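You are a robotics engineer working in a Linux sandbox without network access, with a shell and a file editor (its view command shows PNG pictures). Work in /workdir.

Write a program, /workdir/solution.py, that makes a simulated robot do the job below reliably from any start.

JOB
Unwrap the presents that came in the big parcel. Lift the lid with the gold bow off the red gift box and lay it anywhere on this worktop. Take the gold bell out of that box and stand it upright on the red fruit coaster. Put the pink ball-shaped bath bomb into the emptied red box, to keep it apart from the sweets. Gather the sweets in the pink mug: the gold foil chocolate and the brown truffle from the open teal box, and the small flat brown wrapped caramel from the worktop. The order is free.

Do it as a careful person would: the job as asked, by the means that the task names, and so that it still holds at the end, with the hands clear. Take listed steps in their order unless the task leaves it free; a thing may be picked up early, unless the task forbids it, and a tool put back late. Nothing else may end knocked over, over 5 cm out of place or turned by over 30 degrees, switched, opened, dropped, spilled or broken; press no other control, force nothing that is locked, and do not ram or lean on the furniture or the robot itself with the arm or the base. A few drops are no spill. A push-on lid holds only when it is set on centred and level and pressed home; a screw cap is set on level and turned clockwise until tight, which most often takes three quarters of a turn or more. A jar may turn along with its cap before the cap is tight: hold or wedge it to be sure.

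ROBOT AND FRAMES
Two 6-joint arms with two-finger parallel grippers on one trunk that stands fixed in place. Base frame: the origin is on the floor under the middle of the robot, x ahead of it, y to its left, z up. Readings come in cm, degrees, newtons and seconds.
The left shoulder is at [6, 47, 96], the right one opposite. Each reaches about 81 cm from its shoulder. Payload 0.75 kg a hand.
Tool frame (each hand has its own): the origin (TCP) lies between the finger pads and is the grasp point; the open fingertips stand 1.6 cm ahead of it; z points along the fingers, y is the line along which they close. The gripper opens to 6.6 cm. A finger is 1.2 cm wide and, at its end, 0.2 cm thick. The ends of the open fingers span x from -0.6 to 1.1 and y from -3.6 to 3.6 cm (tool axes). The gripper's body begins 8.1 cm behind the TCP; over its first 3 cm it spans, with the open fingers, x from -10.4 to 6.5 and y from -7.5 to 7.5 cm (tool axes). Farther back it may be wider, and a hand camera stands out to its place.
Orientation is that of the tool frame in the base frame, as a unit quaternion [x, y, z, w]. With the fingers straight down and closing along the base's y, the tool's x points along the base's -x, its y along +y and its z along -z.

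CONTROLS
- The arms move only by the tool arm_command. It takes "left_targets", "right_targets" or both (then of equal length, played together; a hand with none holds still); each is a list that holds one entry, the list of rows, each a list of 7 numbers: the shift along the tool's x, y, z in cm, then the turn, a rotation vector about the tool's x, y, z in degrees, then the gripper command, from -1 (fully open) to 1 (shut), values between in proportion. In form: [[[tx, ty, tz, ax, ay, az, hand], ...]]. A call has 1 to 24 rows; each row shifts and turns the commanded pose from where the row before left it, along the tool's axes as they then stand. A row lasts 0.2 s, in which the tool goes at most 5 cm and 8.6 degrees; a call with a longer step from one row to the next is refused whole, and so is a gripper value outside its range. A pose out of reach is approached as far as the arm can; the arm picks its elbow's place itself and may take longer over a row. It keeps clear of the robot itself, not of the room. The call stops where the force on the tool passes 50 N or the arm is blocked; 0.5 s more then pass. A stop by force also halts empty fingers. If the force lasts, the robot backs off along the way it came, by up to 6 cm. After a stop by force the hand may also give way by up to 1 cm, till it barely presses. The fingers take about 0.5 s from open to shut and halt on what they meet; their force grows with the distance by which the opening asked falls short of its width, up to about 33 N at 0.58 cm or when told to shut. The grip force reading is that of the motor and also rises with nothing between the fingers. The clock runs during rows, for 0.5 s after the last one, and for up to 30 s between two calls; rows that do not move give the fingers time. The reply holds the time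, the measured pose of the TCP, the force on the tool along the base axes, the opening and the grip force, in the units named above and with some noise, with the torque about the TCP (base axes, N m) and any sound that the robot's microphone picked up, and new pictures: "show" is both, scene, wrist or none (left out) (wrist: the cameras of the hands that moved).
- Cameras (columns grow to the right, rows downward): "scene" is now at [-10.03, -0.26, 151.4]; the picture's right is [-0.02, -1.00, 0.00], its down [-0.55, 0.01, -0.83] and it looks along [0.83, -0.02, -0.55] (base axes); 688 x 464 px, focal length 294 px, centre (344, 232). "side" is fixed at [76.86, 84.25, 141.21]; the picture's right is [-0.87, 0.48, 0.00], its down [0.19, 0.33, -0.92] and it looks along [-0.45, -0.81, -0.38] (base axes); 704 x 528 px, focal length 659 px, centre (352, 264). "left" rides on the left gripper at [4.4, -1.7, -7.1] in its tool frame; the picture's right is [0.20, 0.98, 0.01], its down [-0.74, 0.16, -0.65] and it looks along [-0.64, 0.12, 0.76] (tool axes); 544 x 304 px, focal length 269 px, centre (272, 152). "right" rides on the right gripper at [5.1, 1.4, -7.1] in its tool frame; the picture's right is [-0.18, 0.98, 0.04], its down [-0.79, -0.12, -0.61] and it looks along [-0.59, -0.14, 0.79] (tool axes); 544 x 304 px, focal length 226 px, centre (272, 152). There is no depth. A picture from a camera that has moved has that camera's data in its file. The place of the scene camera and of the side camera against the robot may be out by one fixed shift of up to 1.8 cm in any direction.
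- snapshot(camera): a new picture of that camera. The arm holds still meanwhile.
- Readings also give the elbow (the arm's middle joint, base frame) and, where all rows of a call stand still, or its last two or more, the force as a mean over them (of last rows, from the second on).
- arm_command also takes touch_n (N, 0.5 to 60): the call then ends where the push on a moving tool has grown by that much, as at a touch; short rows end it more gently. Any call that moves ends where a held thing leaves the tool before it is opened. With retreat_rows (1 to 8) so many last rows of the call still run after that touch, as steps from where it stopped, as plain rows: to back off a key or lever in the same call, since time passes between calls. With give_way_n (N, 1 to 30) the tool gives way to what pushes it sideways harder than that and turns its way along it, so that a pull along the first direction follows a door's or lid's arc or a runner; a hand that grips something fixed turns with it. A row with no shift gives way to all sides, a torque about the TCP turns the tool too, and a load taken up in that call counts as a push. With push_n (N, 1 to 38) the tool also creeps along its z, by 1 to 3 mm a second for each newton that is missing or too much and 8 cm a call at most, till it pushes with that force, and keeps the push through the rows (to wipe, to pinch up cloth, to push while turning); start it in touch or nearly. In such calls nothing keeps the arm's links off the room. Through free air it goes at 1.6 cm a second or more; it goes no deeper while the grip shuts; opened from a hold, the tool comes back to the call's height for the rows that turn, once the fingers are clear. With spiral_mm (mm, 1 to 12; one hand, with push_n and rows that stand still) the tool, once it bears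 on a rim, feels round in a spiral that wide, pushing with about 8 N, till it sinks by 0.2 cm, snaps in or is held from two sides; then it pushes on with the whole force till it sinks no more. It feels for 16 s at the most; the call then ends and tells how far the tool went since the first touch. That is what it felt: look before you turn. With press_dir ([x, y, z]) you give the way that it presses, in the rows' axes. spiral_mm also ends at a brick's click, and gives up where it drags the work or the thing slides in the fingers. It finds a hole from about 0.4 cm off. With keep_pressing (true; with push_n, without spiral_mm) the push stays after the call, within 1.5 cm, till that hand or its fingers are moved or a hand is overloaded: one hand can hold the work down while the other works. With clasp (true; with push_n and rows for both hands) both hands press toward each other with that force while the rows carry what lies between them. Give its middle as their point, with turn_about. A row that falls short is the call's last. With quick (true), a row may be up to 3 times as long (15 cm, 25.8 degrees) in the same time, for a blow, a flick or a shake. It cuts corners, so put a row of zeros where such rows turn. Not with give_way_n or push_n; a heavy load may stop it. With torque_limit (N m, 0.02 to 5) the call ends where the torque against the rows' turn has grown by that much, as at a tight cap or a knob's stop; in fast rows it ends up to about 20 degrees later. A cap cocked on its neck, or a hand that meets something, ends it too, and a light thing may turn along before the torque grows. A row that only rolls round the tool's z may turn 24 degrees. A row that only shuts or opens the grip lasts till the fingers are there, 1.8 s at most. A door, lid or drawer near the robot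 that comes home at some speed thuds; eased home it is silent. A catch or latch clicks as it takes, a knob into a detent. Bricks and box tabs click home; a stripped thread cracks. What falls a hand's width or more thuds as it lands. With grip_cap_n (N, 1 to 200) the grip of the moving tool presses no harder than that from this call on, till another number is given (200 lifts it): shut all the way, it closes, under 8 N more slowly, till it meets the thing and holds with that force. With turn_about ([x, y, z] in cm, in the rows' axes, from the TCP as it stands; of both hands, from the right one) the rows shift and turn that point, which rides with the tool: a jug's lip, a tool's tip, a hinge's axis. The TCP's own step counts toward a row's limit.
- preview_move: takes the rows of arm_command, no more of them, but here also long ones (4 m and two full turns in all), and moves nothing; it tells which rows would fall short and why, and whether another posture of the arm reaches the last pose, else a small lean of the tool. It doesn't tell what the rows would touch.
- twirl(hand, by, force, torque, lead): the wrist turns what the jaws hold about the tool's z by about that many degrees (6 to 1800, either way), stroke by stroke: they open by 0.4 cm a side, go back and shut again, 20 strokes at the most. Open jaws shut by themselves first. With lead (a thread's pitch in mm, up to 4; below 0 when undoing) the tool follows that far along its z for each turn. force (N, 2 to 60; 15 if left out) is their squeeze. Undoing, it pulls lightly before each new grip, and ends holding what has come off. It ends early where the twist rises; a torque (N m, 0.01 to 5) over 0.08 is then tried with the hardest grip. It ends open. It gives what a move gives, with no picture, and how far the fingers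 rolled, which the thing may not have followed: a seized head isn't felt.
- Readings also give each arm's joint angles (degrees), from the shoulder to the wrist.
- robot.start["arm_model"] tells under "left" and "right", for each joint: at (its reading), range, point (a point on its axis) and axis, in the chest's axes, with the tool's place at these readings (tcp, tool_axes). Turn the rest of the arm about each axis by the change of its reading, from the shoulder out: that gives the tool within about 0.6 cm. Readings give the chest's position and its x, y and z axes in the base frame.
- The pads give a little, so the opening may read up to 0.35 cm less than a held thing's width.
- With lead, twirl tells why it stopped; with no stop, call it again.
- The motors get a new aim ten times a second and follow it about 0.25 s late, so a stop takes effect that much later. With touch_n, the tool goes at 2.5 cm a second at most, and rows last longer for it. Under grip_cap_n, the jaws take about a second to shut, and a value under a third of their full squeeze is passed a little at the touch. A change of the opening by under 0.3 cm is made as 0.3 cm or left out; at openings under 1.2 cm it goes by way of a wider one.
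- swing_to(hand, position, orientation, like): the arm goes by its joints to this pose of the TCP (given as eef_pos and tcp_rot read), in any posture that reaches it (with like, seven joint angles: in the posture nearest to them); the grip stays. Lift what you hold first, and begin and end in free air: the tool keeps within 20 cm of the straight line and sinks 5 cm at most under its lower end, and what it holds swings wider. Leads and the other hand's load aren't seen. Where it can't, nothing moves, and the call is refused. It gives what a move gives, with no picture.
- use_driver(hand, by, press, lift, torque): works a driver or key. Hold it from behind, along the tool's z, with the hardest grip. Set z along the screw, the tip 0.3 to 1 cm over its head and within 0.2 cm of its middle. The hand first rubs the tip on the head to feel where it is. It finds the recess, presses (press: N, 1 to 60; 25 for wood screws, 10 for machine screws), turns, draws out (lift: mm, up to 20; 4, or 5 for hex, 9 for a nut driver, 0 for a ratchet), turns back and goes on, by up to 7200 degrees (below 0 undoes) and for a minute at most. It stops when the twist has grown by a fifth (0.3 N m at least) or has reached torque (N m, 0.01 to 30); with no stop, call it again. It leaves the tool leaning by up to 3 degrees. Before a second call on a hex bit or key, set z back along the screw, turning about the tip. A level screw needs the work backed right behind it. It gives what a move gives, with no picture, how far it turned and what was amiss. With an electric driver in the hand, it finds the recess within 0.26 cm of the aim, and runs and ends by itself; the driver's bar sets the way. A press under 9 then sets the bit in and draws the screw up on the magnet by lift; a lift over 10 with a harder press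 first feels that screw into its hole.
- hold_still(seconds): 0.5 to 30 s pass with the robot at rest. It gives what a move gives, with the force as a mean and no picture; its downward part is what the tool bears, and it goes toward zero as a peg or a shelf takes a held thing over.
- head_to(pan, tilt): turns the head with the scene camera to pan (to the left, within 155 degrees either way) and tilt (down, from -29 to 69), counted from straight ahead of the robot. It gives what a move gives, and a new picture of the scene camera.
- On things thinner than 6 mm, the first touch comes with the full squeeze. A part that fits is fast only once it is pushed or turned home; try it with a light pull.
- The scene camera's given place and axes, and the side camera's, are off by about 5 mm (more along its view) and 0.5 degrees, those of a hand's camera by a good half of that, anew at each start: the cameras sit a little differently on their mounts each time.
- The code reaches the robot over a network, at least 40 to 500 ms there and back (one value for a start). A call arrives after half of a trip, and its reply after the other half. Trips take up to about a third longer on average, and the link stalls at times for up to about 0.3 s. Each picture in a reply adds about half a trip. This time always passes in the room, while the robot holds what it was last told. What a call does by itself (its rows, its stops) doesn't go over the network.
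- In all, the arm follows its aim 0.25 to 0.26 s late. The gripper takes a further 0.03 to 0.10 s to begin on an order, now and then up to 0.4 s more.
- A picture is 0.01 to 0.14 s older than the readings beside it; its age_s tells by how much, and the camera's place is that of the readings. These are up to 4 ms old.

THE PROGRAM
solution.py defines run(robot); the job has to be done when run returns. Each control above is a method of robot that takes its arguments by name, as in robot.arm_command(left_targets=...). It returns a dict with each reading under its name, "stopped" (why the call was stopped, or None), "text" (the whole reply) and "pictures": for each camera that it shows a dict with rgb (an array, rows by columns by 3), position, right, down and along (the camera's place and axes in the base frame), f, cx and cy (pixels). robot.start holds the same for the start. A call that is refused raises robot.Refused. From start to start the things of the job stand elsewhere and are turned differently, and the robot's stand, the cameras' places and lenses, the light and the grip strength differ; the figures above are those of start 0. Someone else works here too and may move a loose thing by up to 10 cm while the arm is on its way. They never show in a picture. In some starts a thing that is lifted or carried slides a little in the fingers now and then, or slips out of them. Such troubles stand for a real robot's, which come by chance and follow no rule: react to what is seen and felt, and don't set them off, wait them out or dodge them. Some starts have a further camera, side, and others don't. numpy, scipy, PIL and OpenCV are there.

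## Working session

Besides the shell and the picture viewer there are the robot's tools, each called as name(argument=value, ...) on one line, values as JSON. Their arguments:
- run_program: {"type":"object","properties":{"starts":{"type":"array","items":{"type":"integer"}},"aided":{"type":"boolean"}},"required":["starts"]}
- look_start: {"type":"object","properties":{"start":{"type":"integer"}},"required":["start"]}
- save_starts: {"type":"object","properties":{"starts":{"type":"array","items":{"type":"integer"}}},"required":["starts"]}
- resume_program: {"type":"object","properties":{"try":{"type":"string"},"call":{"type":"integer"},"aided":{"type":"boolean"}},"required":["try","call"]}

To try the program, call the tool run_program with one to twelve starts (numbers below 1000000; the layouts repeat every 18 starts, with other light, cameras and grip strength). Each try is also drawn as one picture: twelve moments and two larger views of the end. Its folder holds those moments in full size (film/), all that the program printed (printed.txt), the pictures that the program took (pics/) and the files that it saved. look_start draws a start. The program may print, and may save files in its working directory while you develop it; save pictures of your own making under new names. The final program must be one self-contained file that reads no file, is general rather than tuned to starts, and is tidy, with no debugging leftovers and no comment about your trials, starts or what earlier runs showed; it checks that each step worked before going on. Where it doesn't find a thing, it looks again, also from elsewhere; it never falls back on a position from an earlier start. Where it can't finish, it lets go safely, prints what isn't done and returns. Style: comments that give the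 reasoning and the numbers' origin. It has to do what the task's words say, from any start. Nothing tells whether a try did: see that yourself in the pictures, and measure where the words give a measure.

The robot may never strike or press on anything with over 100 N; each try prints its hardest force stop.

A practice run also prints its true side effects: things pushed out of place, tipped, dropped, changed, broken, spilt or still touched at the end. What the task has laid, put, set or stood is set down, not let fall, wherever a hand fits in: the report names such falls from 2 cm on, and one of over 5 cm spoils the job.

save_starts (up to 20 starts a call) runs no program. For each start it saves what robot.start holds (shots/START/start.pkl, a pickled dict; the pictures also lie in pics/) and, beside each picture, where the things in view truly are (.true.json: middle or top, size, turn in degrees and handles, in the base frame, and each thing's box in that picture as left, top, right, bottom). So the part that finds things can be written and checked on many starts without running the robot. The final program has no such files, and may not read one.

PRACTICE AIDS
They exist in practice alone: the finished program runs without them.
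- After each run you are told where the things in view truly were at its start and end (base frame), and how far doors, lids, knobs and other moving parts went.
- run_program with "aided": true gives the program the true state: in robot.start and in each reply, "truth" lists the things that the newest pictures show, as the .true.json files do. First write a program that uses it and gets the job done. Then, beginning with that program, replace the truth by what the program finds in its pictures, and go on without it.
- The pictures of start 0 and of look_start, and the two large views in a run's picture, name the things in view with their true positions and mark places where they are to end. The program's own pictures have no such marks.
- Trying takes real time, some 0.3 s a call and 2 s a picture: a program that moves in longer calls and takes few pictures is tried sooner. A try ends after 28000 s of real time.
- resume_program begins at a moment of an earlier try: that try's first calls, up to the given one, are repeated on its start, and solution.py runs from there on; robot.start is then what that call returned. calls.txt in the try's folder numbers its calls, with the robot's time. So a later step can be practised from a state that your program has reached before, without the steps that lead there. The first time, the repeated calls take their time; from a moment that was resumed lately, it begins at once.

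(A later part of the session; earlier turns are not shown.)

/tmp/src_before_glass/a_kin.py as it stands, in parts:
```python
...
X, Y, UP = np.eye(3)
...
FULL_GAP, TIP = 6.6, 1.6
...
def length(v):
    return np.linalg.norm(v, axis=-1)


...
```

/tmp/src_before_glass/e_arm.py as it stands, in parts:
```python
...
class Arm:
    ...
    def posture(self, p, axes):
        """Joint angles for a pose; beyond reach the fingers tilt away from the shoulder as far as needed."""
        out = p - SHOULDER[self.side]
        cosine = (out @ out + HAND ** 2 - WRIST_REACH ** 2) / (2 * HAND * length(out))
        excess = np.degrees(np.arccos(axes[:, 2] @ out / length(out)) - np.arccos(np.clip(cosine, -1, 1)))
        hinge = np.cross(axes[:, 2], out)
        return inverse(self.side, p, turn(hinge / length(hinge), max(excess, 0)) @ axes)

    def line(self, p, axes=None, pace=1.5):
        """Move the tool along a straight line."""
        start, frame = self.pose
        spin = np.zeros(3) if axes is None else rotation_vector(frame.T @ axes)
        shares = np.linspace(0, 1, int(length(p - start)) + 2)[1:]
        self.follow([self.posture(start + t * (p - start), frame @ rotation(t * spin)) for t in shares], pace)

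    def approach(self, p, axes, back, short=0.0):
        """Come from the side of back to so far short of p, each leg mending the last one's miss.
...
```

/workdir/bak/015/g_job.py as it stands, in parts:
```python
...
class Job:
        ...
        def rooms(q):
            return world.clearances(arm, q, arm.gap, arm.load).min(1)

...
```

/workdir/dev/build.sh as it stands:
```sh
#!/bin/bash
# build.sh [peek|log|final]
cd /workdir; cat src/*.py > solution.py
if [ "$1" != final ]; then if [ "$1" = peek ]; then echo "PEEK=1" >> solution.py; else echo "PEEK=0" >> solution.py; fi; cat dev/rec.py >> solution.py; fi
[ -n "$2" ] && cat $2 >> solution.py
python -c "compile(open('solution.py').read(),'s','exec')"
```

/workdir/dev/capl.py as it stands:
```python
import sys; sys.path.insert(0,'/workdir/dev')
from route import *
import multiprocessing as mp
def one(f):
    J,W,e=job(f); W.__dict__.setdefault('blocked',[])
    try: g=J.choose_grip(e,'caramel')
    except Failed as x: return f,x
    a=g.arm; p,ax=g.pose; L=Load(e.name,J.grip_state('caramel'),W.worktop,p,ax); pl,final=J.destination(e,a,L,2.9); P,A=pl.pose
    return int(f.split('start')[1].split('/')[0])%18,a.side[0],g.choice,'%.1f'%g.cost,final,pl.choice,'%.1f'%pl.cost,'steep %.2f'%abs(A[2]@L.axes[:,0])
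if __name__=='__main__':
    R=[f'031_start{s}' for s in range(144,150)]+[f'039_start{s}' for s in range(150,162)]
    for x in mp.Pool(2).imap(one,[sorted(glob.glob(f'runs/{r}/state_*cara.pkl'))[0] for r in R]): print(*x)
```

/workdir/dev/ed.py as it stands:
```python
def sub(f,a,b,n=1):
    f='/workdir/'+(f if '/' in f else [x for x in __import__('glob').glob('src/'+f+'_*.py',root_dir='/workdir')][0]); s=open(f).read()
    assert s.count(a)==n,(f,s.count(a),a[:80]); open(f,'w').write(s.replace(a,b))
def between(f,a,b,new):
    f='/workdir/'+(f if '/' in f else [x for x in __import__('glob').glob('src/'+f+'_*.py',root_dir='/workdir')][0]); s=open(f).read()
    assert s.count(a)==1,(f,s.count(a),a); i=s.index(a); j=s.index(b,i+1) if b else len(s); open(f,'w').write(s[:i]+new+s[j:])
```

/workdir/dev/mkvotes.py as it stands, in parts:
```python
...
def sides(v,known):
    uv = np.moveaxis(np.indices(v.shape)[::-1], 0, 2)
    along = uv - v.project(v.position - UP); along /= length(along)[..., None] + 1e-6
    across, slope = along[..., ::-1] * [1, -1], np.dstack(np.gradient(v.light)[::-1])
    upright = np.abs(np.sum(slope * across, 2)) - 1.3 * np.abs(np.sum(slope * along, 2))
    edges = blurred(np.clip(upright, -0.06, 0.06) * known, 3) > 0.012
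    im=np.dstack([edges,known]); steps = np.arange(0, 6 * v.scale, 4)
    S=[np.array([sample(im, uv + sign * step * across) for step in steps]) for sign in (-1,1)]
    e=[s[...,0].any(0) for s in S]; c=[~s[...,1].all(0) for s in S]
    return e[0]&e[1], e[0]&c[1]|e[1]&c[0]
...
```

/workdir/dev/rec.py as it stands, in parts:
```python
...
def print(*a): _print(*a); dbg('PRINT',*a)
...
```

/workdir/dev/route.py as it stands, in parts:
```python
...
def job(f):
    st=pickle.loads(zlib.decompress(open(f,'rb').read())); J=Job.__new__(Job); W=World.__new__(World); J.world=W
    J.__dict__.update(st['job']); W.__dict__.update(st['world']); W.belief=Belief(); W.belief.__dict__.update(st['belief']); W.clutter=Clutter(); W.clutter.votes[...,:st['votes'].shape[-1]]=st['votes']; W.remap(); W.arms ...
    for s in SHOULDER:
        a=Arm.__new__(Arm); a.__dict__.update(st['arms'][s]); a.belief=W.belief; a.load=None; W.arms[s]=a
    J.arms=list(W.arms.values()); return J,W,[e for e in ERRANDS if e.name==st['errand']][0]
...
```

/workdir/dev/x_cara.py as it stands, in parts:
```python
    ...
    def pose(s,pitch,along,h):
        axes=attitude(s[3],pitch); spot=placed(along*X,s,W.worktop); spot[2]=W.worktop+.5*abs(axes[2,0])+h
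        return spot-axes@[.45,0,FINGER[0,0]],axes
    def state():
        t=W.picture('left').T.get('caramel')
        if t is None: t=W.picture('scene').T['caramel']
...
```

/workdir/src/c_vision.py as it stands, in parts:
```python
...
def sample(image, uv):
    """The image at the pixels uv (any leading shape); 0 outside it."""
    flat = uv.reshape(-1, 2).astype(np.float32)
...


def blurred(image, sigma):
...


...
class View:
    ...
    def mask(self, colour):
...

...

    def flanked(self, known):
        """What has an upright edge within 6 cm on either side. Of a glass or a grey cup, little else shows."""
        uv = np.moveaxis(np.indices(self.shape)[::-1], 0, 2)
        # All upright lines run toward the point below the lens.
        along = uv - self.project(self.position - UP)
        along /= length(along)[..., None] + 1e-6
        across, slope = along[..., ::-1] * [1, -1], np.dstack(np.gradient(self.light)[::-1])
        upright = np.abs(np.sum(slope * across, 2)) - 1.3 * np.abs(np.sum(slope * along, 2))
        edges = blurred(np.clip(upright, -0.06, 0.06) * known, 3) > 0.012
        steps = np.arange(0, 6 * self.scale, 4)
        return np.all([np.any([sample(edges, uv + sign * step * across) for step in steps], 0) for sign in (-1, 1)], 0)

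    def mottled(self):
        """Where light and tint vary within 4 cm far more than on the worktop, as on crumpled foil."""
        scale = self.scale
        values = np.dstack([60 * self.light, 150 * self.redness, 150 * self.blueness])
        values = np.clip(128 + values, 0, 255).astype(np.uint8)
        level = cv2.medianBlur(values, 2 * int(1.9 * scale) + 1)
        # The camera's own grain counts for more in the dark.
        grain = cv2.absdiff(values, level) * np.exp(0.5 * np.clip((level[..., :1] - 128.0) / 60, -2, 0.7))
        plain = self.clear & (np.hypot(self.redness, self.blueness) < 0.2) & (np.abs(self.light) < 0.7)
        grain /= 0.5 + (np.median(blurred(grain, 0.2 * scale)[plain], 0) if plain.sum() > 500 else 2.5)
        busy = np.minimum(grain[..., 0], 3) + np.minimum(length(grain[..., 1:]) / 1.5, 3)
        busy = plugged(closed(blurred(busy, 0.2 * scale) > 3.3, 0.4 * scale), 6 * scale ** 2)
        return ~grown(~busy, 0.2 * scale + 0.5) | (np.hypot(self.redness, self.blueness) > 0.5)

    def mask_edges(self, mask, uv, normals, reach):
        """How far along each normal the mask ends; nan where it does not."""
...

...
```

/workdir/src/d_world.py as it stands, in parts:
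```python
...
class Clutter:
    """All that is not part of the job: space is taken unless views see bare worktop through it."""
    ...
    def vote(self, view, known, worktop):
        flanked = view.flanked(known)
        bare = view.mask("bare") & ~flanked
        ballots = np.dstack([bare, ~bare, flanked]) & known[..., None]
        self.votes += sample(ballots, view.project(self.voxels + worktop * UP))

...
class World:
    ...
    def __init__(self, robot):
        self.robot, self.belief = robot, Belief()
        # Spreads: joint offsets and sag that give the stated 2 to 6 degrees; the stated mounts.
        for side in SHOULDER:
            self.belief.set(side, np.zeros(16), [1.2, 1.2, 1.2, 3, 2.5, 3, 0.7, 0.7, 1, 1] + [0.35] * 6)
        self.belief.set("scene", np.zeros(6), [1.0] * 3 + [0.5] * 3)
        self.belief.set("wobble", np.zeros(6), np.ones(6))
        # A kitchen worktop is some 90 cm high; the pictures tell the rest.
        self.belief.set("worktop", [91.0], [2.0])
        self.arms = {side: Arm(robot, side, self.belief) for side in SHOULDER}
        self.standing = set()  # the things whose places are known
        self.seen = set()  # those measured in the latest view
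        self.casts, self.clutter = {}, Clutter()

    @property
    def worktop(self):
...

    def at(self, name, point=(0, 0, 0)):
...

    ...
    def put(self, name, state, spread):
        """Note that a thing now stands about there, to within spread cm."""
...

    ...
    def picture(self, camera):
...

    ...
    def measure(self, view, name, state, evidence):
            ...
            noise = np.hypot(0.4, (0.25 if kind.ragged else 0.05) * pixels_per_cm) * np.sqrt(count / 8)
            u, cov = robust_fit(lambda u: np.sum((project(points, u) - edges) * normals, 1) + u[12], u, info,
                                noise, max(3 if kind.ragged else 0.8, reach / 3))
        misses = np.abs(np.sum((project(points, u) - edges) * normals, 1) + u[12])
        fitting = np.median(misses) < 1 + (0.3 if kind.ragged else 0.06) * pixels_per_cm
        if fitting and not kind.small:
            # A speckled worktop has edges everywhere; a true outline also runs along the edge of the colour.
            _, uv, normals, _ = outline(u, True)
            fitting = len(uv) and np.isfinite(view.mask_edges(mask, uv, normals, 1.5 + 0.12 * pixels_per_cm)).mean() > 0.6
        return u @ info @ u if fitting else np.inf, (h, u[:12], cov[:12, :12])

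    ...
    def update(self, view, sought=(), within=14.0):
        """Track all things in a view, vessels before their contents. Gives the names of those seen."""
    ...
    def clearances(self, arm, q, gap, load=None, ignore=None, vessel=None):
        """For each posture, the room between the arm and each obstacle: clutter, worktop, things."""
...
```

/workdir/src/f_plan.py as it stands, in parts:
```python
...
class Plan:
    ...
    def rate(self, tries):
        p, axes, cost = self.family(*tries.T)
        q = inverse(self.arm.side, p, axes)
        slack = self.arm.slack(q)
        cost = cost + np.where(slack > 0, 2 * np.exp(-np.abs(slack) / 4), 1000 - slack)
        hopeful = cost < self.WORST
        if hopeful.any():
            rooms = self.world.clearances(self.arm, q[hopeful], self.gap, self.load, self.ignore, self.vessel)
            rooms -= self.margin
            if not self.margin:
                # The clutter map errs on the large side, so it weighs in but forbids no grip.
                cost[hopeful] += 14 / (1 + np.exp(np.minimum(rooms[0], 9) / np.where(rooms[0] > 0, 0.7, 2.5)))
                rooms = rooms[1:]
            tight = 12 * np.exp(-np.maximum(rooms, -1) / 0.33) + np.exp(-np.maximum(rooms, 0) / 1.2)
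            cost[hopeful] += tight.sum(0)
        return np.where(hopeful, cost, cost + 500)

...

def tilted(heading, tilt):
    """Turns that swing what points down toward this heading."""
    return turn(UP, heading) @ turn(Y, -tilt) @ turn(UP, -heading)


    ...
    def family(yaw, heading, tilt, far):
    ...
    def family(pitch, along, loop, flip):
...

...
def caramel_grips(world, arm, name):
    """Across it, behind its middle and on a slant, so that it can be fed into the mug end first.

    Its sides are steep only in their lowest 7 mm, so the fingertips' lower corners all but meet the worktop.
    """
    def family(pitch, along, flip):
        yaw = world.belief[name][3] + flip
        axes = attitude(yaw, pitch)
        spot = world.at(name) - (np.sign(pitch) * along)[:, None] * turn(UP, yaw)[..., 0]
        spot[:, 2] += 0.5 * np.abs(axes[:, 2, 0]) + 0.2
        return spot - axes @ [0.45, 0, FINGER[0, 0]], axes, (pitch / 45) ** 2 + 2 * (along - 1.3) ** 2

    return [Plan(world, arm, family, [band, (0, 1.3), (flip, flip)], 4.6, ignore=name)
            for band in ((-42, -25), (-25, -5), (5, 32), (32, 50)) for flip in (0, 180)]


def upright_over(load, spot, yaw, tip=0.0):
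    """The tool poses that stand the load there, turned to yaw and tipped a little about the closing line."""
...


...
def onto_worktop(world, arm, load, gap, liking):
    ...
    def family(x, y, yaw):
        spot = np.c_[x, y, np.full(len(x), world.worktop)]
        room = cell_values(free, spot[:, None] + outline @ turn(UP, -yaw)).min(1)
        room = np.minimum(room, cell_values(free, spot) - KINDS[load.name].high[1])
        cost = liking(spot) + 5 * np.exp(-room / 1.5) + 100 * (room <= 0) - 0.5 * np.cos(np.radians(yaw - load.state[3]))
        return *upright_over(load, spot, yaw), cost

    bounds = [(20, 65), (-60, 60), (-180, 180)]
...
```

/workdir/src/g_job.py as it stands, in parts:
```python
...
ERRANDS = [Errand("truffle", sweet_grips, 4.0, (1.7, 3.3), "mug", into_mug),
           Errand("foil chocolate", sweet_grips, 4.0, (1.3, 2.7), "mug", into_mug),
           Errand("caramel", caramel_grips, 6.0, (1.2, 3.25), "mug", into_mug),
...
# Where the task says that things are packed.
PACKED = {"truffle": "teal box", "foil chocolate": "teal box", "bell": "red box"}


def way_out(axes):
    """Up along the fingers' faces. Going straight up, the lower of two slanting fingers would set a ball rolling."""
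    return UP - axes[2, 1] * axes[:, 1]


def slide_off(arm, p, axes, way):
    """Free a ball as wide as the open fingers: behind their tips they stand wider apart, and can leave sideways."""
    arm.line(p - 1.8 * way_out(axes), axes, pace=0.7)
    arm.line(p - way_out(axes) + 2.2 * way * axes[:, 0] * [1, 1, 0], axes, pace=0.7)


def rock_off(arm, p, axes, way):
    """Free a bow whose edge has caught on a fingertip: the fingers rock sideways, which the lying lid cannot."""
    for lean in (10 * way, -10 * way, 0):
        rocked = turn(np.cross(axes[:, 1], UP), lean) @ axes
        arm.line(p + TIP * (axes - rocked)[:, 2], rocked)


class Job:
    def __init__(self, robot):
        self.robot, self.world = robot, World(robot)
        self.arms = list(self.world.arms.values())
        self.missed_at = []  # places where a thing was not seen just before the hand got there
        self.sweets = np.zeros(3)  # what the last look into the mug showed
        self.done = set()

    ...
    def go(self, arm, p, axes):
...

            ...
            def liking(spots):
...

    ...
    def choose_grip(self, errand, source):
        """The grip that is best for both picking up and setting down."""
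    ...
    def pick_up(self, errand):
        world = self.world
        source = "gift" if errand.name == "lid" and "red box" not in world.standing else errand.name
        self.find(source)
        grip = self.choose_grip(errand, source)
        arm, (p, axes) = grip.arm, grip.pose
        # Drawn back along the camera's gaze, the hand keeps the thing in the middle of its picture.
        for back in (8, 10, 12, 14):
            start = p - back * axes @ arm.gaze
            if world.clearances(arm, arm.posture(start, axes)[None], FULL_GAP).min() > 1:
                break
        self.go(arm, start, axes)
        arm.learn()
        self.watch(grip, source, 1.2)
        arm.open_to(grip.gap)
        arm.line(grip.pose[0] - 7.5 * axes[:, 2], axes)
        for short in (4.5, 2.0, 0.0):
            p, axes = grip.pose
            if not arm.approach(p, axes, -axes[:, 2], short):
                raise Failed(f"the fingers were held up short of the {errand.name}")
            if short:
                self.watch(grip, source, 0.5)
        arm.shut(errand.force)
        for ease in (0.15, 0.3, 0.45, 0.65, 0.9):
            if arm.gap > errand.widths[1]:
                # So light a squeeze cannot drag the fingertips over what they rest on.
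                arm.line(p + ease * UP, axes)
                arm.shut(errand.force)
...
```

```bash
cd /workdir && cat > /tmp/e.py <<'E'
from ed import *
between('c','    def flanked(self, known):','        uv = np.moveaxis(np.indices','''    def flanked(self, known):
        """What has an upright edge within 6 cm on both sides, and what has one and is hidden on the other.

        Of a glass or a grey cup, little else shows.
        """
''')
between('c','        edges = blurred(np.clip(upright','    def mottled','''        layers = np.dstack([blurred(np.clip(upright, -0.06, 0.06) * known, 3) > 0.012, known]).astype(np.float32)
        sides = np.array([[sample(layers, uv + sign * step * across) > 0 for step in np.arange(0, 6 * self.scale, 4)]
                          for sign in (-1, 1)])
        edged, hidden = sides[..., 0].any(1), ~sides[..., 1].all(1)
        return edged.all(0), (edged & hidden[::-1]).any(0)

''')
sub('d','''        flanked = view.flanked(known)
        bare = view.mask("bare") & ~flanked
        ballots = np.dstack([bare, ~bare, flanked]) & known[..., None]''','''        flanked, doubtful = view.flanked(known)
        bare = view.mask("bare") & ~flanked
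        ballots = np.dstack([bare & ~doubtful, ~bare, flanked]) & known[..., None]''')
sub('d','''            fitting = len(uv) and np.isfinite(view.mask_edges(mask, uv, normals, 1.5 + 0.12 * pixels_per_cm)).mean() > 0.6
''','''            reach = 1.5 + 0.12 * pixels_per_cm
            fitting = len(uv) and np.isfinite(view.mask_edges(mask, uv, normals, reach)).mean() > 0.6
''')
sub('d','''        self.casts, self.clutter = {}, Clutter()
''','''        self.blocked = []  # tool poses on the way to which a hand was held up
        self.casts, self.clutter = {}, Clutter()
''')
sub('f','''                # The clutter map errs on the large side, so it weighs in but forbids no grip.
                cost[hopeful] += 14 / (1 + np.exp(np.minimum(rooms[0], 9) / np.where(rooms[0] > 0, 0.7, 2.5)))
''','''                # The clutter map errs on the large side, so it forbids a grip only from 3 cm inside.
                cost[hopeful] += 7 * np.where(rooms[0] > 0, np.exp(-rooms[0]), 1 - rooms[0])
''')
sub('f','''        hopeful = cost < self.WORST
''','''        for place, frame in self.world.blocked:
            # Something unseen may stand there. A turn counts by how far it moves the hand's body, 10 cm behind.
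            cost += 12 * np.exp(-(length(p - place) ** 2 + (10 * length(axes - frame).max(1)) ** 2) / 36)
        hopeful = cost < self.WORST
''')
sub('f','''        cost = liking(spot) + 5 * np.exp(-room / 1.5) + 100 * (room <= 0) - 0.5 * np.cos(np.radians(yaw - load.state[3]))
        return *upright_over(load, spot, yaw), cost
''','''        cost = 5 * np.exp(-room / 1.5) + 100 * (room <= 0) - 0.5 * np.cos(np.radians(yaw - load.state[3]))
        return *upright_over(load, spot, yaw), cost + liking(spot)
''')
between('f','    """Across it, behind its middle','    def family(pitch, along, flip)','''    """Across its middle, on a slant, so that it can be fed into the mug end first.

    Toward its ends it tapers and slips. Its sides are steep only in their lowest 7 mm, so the fingertips'
    lower corners all but meet the worktop.
    """
''')
sub('f','2 * (along - 1.3) ** 2','4 * (along - 0.4) ** 2')
sub('f','[band, (0, 1.3), (flip, flip)]','[band, (0, 0.6), (flip, flip)]')
sub('f','''def tilted(heading, tilt):''','''def way_out(axes):
    """Up along the fingers' faces. Going straight up, the lower of two slanting fingers would set a ball rolling."""
    return UP - axes[2, 1] * axes[:, 1]


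def plan_approach(grip):
    """Where the hand stops for a look before a grip, and the side from which it then comes in.

    Drawn back along the camera's gaze, and later along the fingers, it keeps the thing in its picture.
    Where something stands in that way, it comes from more nearly above.
    """
    world, arm, (p, axes), options = grip.world, grip.arm, grip.pose, []
    for steep, far in itertools.product((0, 0.2, 0.4, 0.7, 1), (8, 10, 12, 14)):
        ways = steep * way_out(axes) - (1 - steep) * np.array([axes @ arm.gaze, axes[:, 2]])
        lookout, back = ways / length(ways)[:, None]
        q = np.array([arm.posture(p + shift, axes) for shift in (far * lookout, 7.5 * back, 4 * back, 0 * back)])
        waiting = world.clearances(arm, q[:1], FULL_GAP)
        coming = world.clearances(arm, q[1:], grip.gap, ignore=grip.ignore, vessel=grip.vessel)
        # It wants 1.5 cm of room, or as much as the grip itself has.
        lacking = np.maximum(np.hstack([1.5 - waiting, np.minimum(coming[:, -1:], 1.5) - coming]), 0)
        options.append((steep + 0.03 * far + lacking.max(), p + far * lookout, back))
    return min(options, key=lambda option: option[0])[1:]


def tilted(heading, tilt):''')
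between('g','def way_out(axes):','def slide_off','')
between('g','        # Drawn back along the camera','        self.go(arm, start, axes)','        start, back = plan_approach(grip)\n')
sub('g','arm.line(grip.pose[0] - 7.5 * axes[:, 2], axes)','arm.line(grip.pose[0] + 7.5 * back, axes)')
sub('g','''            if not arm.approach(p, axes, -axes[:, 2], short):
''','''            if not arm.approach(p, axes, back, short):
                world.blocked.append((p, axes))
''')
sub('dev/route.py',"W.__dict__.update(st['world']);","W.blocked=[]; W.__dict__.update(st['world']);")
E
PYTHONPATH=dev python /tmp/e.py && python dev/capl.py
cat > dev/appr.py <<'E'
import sys; sys.path.insert(0,'/workdir/dev')
from route import *
import multiprocessing as mp
def one(r):
  o=[]
  for f in sorted(glob.glob(f'runs/{r}/state_*.pkl'),key=lambda f:int(f.split('_')[-2]))[:6]:
    J,W,e=job(f); source='gift' if e.name=='lid' else e.name
    if source not in W.standing:
        if e.name not in PACKED: continue
        nx=[W2 for W2 in [job(glob.glob(f'runs/{r}/state_*foil.pkl')[0])[1]]]
        W.put(source,np.r_[W.at(PACKED[source])[:2]-(W.at('foil chocolate')-W.at('teal box'))[:2]*(source=='truffle')*.8,.4,0,1,1],.1)
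    try: g=J.choose_grip(e,source)
    except Failed as x: o.append(e.name[:4]+' none'); continue
    p,ax=g.pose; s,b=plan_approach(g); rm=W.clearances(g.arm,g.arm.posture(s,ax)[None],FULL_GAP)
    o.append(f"{e.name[:4]} {length(s-p):2.0f} {np.degrees(np.arccos(min(1,-b@ax[:,2]))):2.0f}° {rm[0,0]:4.1f} {rm[1:].min():3.1f}|")
  return int(r.split('start')[1])%18,*o
if __name__=='__main__':
    R=[f'031_start{s}' for s in range(144,150)]+[f'039_start{s}' for s in range(150,162)]
    for x in mp.Pool(2).imap(one,R): print(*x)
E
time python dev/appr.py
```

```text
0 l [-25.    0.4 180. ] 0.5 True [-15.5  30.    0.3   0.5  -0.1   8.8] 8.3 steep 0.82
1 l [-39.1   0.6 180. ] 12.4 True [77.4 16.6  0.6 -0.   0.1  8. ] 6.3 steep 0.83
2 l [32.   0.4  0. ] 0.6 True [-146.3  -22.5   -0.1    0.2    0.2    8.8] 8.0 steep 0.81
3 l [-26.1   0.4 180. ] 0.7 True [32.9 30.  -4.4  0.7  0.2  8.4] 8.1 steep 0.83
4 l [32.   0.4  0. ] 0.7 True [-97.2 -22.    4.4   0.4   0.5   8.3] 7.9 steep 0.81
5 l [ -5.    0.5 180. ] 6.6 True [-9.8 50.  -3.   0.6 -0.3  9.4] 10.3 steep 0.82
6 l [32.   0.4  0. ] 1.2 True [154.6 -22.7  -1.2   0.3  -0.1   8.8] 8.2 steep 0.82
7 l [-35.4   0.6 180. ] 3.1 True [-68.4  20.7   5.2   0.5  -0.2   7.8] 6.5 steep 0.83
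8 l [32.   0.4  0. ] 1.0 True [-112.2  -21.9   -0.2    0.    -0.     8.5] 7.9 steep 0.81
9 l [-25.    0.4 180. ] 0.4 True [-30.5  28.8  -3.8   0.3  -0.5   8.7] 8.2 steep 0.80
10 l [-32.    0.4 180. ] 0.8 True [-13.   35.8   1.3   0.3   0.1   8.7] 8.5 steep 0.93
11 l [ 32.    0.4 180. ] 0.8 True [-146.   -24.8   -1.3    0.2    0.2    8.9] 8.5 steep 0.84
12 l [ 31.4   0.4 180. ] 6.9 True [-144.2  -25.1   -0.3    0.4    0.3    8.8] 8.0 steep 0.83
13 l [-25.    0.4 180. ] 0.4 True [-7.4 30.5 -3.5  0.5 -0.4  8.5] 8.2 steep 0.82
14 l [-26.6   0.4 180. ] 0.6 True [-19.1  26.9   4.4   0.5   0.2   8.3] 7.7 steep 0.80
15 l [32.   0.4  0. ] 0.8 True [-160.2  -40.4    2.7    0.8   -0.1    8.9] 10.1 steep 0.95
16 l [32.   0.4  0. ] 0.7 True [-165.1  -24.4    1.6    0.4   -0.1    8.6] 8.4 steep 0.83
17 l [32.   0.4  0. ] 9.9 True [-120.8  -21.7    0.2    0.4    0.7    7.7] 7.6 steep 0.81multiprocessing.pool.RemoteTraceback: 
"""
Traceback (most recent call last):
  File "/workdir/dev/appr.py", line 14, in one
    p,ax=g.pose; s,b=plan_approach(g); rm=W.clearances(g.arm,g.arm.posture(s,ax)[None],FULL_GAP)
                     ~~~~~~~~~~~~~^^^
  File "/workdir/src/f_plan.py", line 109, in plan_approach
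    lacking = np.maximum(np.hstack([1.5 - waiting, np.minimum(coming[:, -1:], 1.5) - coming]), 0)
                         ~~~~~~~~~^^^^^^^^^^^^^^^^^^^^^^^^^^^^^^^^^^^^^^^^^^^^^^^^^^^^^^^^^^^
ValueError: all the input array dimensions except for the concatenation axis must match exactly, but along dimension 0, the array at index 0 has size 10 and the array at index 1 has size 9
"""

The above exception was the direct cause of the following exception:

Traceback (most recent call last):
  File "/workdir/dev/appr.py", line 19, in <module>
    for x in mp.Pool(2).imap(one,R): print(*x)
             ~~~~~~~~~~~~~~~^^^^^^^
ValueError: all the input array dimensions except for the concatenation axis must match exactly, but along dimension 0, the array at index 0 has size 10 and the array at index 1 has size 9

real	0m1.346s
user	0m2.217s
sys	0m0.204s
```

```bash
cd /workdir && cat > /tmp/e.py <<'E'
from ed import *
between('f','        lacking = np.maximum(np.hstack','    return min(options, key=lambda option: option[0])[1:]','''        lacking = max(1.5 - waiting.min(), (np.minimum(coming[:, -1:], 1.5) - coming).max(), 0)
        options.append((steep + 0.03 * far + lacking, p + far * lookout, back))
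''')
E
PYTHONPATH=dev python /tmp/e.py; time python dev/appr.py
```

```text
0 truf 10  0° 17.2 2.7| foil 10  0° 15.6 3.4| cara  8  0°  8.7 5.0| lid  8 31°  3.7 5.0| bell 10  0° 14.5 2.2| bath  8  0° 11.9 3.2|
1 truf 10  0° 22.4 3.2| foil 10  0° 17.0 3.2| cara  8  0° 14.7 1.5| lid  8  0°  3.7 5.0| bell 10  0° 16.2 2.3| bath  8  0° 14.1 3.8|
2 truf 10  0° 16.3 2.8| foil  8  0° 15.2 1.6| cara  8  0°  9.8 3.6| lid  8  0° 14.6 5.0| bell 10  0° 16.1 2.6| bath  8  0°  8.3 3.4|
3 truf 10  0° 17.6 3.2| foil 10  0° 16.5 2.2| cara  8  0°  3.0 5.0| lid  8  0° 14.1 4.4| bell 10  0° 14.3 2.2| bath  8  0°  1.7 3.5|
4 truf 10  0° 18.8 2.4| foil 10  0° 15.9 3.4| cara  8  0° 21.2 1.6| lid  8  0° 15.1 4.5| bell  8  0°  9.4 1.7| bath  8  0°  1.6 3.7|
5 truf 10  0° 14.8 2.0| foil 12  0° 14.6 2.8| cara  8  0°  1.2 5.0| lid  8  0°  5.0 5.0| bell 10  0° 17.5 2.0| bath  8  0°  5.6 3.7|
6 truf  8  0°  6.6 1.5| foil 12  0°  8.6 3.1| cara  8  0° 18.3 3.4| lid  8  0°  7.0 4.3| bell 10  0°  6.3 2.1| bath  8  0° 10.5 3.8|
7 truf  8  0° 11.2 1.6| foil 10  0°  7.2 3.3| cara 12  0°  9.2 2.3| lid 10 26°  2.5 5.0| bell 10  0°  9.0 2.1| bath  8  0° 16.5 3.6|
8 truf 10  0° 18.9 2.4| foil 10  0° 11.6 3.3| cara  8  0° 26.9 2.8| lid  8  0° 15.9 4.4| bell 10  0° 13.7 2.2| bath  8  0° 11.5 3.1|
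9 truf  8  0° 16.3 1.8| foil  8  0° 14.8 1.5| cara  8  0°  8.4 5.0| lid  8  0° 10.9 5.0| bell 10  0° 14.5 2.5| bath  8  0°  7.0 3.0|
10 truf  8  0° 14.8 1.5| foil 10  0° 15.8 3.3| cara  8  0°  7.5 5.0| lid  8  0° 16.4 4.9| bell 10  0° 10.6 2.0| bath  8  0°  6.2 3.4|
11 truf  8  0° 15.4 1.9| foil  8  0° 15.9 1.5| cara  8  0°  7.3 2.5| lid  8  0°  9.8 5.0| bell  8  0° 10.2 2.0| bath  8  0° 12.2 4.0|
12 truf  8  0° 15.5 1.8| foil 10  0° 17.0 2.8| cara  8 12°  2.7 1.4| lid  8  0° 17.0 5.0| bell  8  0° 10.9 2.0| bath  8  0° 15.2 3.2|
13 truf  8  0° 15.5 1.5| foil 10  0° 13.6 3.4| cara  8  0°  9.5 5.0| lid  8  0° 13.6 5.0| bell 10  0° 14.5 2.1| bath  8  0° 11.4 3.2|
14 truf 10  0° 15.3 3.1| foil 10  0° 15.3 1.5| cara  8  0°  2.2 5.0| lid  8  0° 13.8 4.4| bell  8  0° 11.0 1.5| bath  8  0°  2.6 3.8|
15 truf 10  0° 16.4 3.0| foil 10  0° 13.9 3.2| cara  8  0° 13.7 3.3| lid  8  0° 17.6 4.6| bell 10  0° 16.3 2.0| bath  8  0° 10.2 3.4|
16 truf  8  0° 10.3 1.7| foil 10  0° 15.8 2.6| cara  8  0° 14.3 3.6| lid  8  0°  4.3 5.0| bell  8  0° 11.6 1.9| bath  8  0°  0.4 4.1|
17 truf 10  0° 18.9 2.9| foil 10  0° 15.8 3.3| cara  8  0° 19.3 2.9| lid  8  0°  9.9 5.0| bell 10  0° 16.1 2.3| bath  8  0° 12.2 3.3|
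real	0m51.554s
user	1m38.569s
sys	0m2.037s
```

```bash
cd /workdir; cat dev/resume.sh; cat > /tmp/x.py <<'E'
_D['leave']=('lid','bell','bath bomb')
E
dev/resume.sh runs/039_start156/state_102_cara.pkl log /tmp/x.py
```

```text
#!/bin/bash
cd /workdir; dev/build.sh ${2:-peek} $3; echo "STATE='$(base64 -w0 $1)'" >> solution.py; ls -la solution.py
-rw-r--r-- 1 agent agent 772877 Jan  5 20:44 solution.py
```

resume_program(try="039_start156", call=102)

```text
start 156: the program ran to its end; ended at 258 s after 40 calls; force stops 0; side effects: none; picture: runs/044_start156/film.png
truly, at the start (base frame, cm): box lid middle [49.9, 18.2, 101.1], turned -86.0 degrees; fruit coaster middle [63.6, 29.2, 91.7], turned -81.0 degrees; wrapped caramel middle [56.8, 56.7, 92.5], turned -137.0 degrees; mug middle [63.5, 40.5, 96.3], turned -26.0 degrees; foil chocolate middle [48.8, 38.1, 92.8], turned -97.0 degrees; chocolate truffle middle [48.7, 34.1, 93.0], turned -97.0 degrees; bath bomb middle [35.5, -23.5, 94.4], turned -92.0 degrees; gift box middle [49.9, 18.2, 96.4], turned -86.0 degrees; wooden star middle [41.3, -51.8, 92.3], turned -94.0 degrees; gift box middle [48.8, 36.1, 94.6], turned -97.0 degrees; teaspoon middle [40.1, -66.4, 91.9], turned -93.0 degrees; box lid middle [38.9, -83.7, 93.6], turned -94.0 degrees
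truly, at the end (base frame, cm): box lid middle [49.9, 18.2, 101.1], turned -86.0 degrees; fruit coaster middle [63.6, 29.2, 91.7], turned -81.0 degrees; wrapped caramel middle [62.1, 41.6, 95.5], turned -138.0 degrees; mug middle [63.5, 40.5, 96.3], turned -26.0 degrees; foil chocolate middle [60.9, 39.1, 93.2], turned -115.0 degrees; chocolate truffle middle [63.4, 40.6, 93.3], turned 173.0 degrees; bath bomb middle [35.5, -23.5, 94.4], turned -92.0 degrees; gift box middle [49.9, 18.2, 96.4], turned -86.0 degrees; wooden star middle [41.3, -51.8, 92.3], turned -94.0 degrees; gift box middle [48.8, 36.1, 94.6], turned -97.0 degrees; bag of sugar middle [44.6, 71.3, 98.2], turned -123.0 degrees; teaspoon middle [40.1, -66.4, 91.9], turned -93.0 degrees
truly, parts that move: top kitchen chest drawer slides from 0 (shut) to 585 (open) mm: 0 at the start, 0 to 0 on the way, 0 at the end; second kitchen chest drawer slides from 0 (shut) to 585 (open) mm: 0 at the start, 0 to 0 on the way, 0 at the end
```

```bash
cd /workdir && dev/build.sh log && mkdir -p bak/045 && cp src/*.py bak/045/
```

```text
(no output)
```

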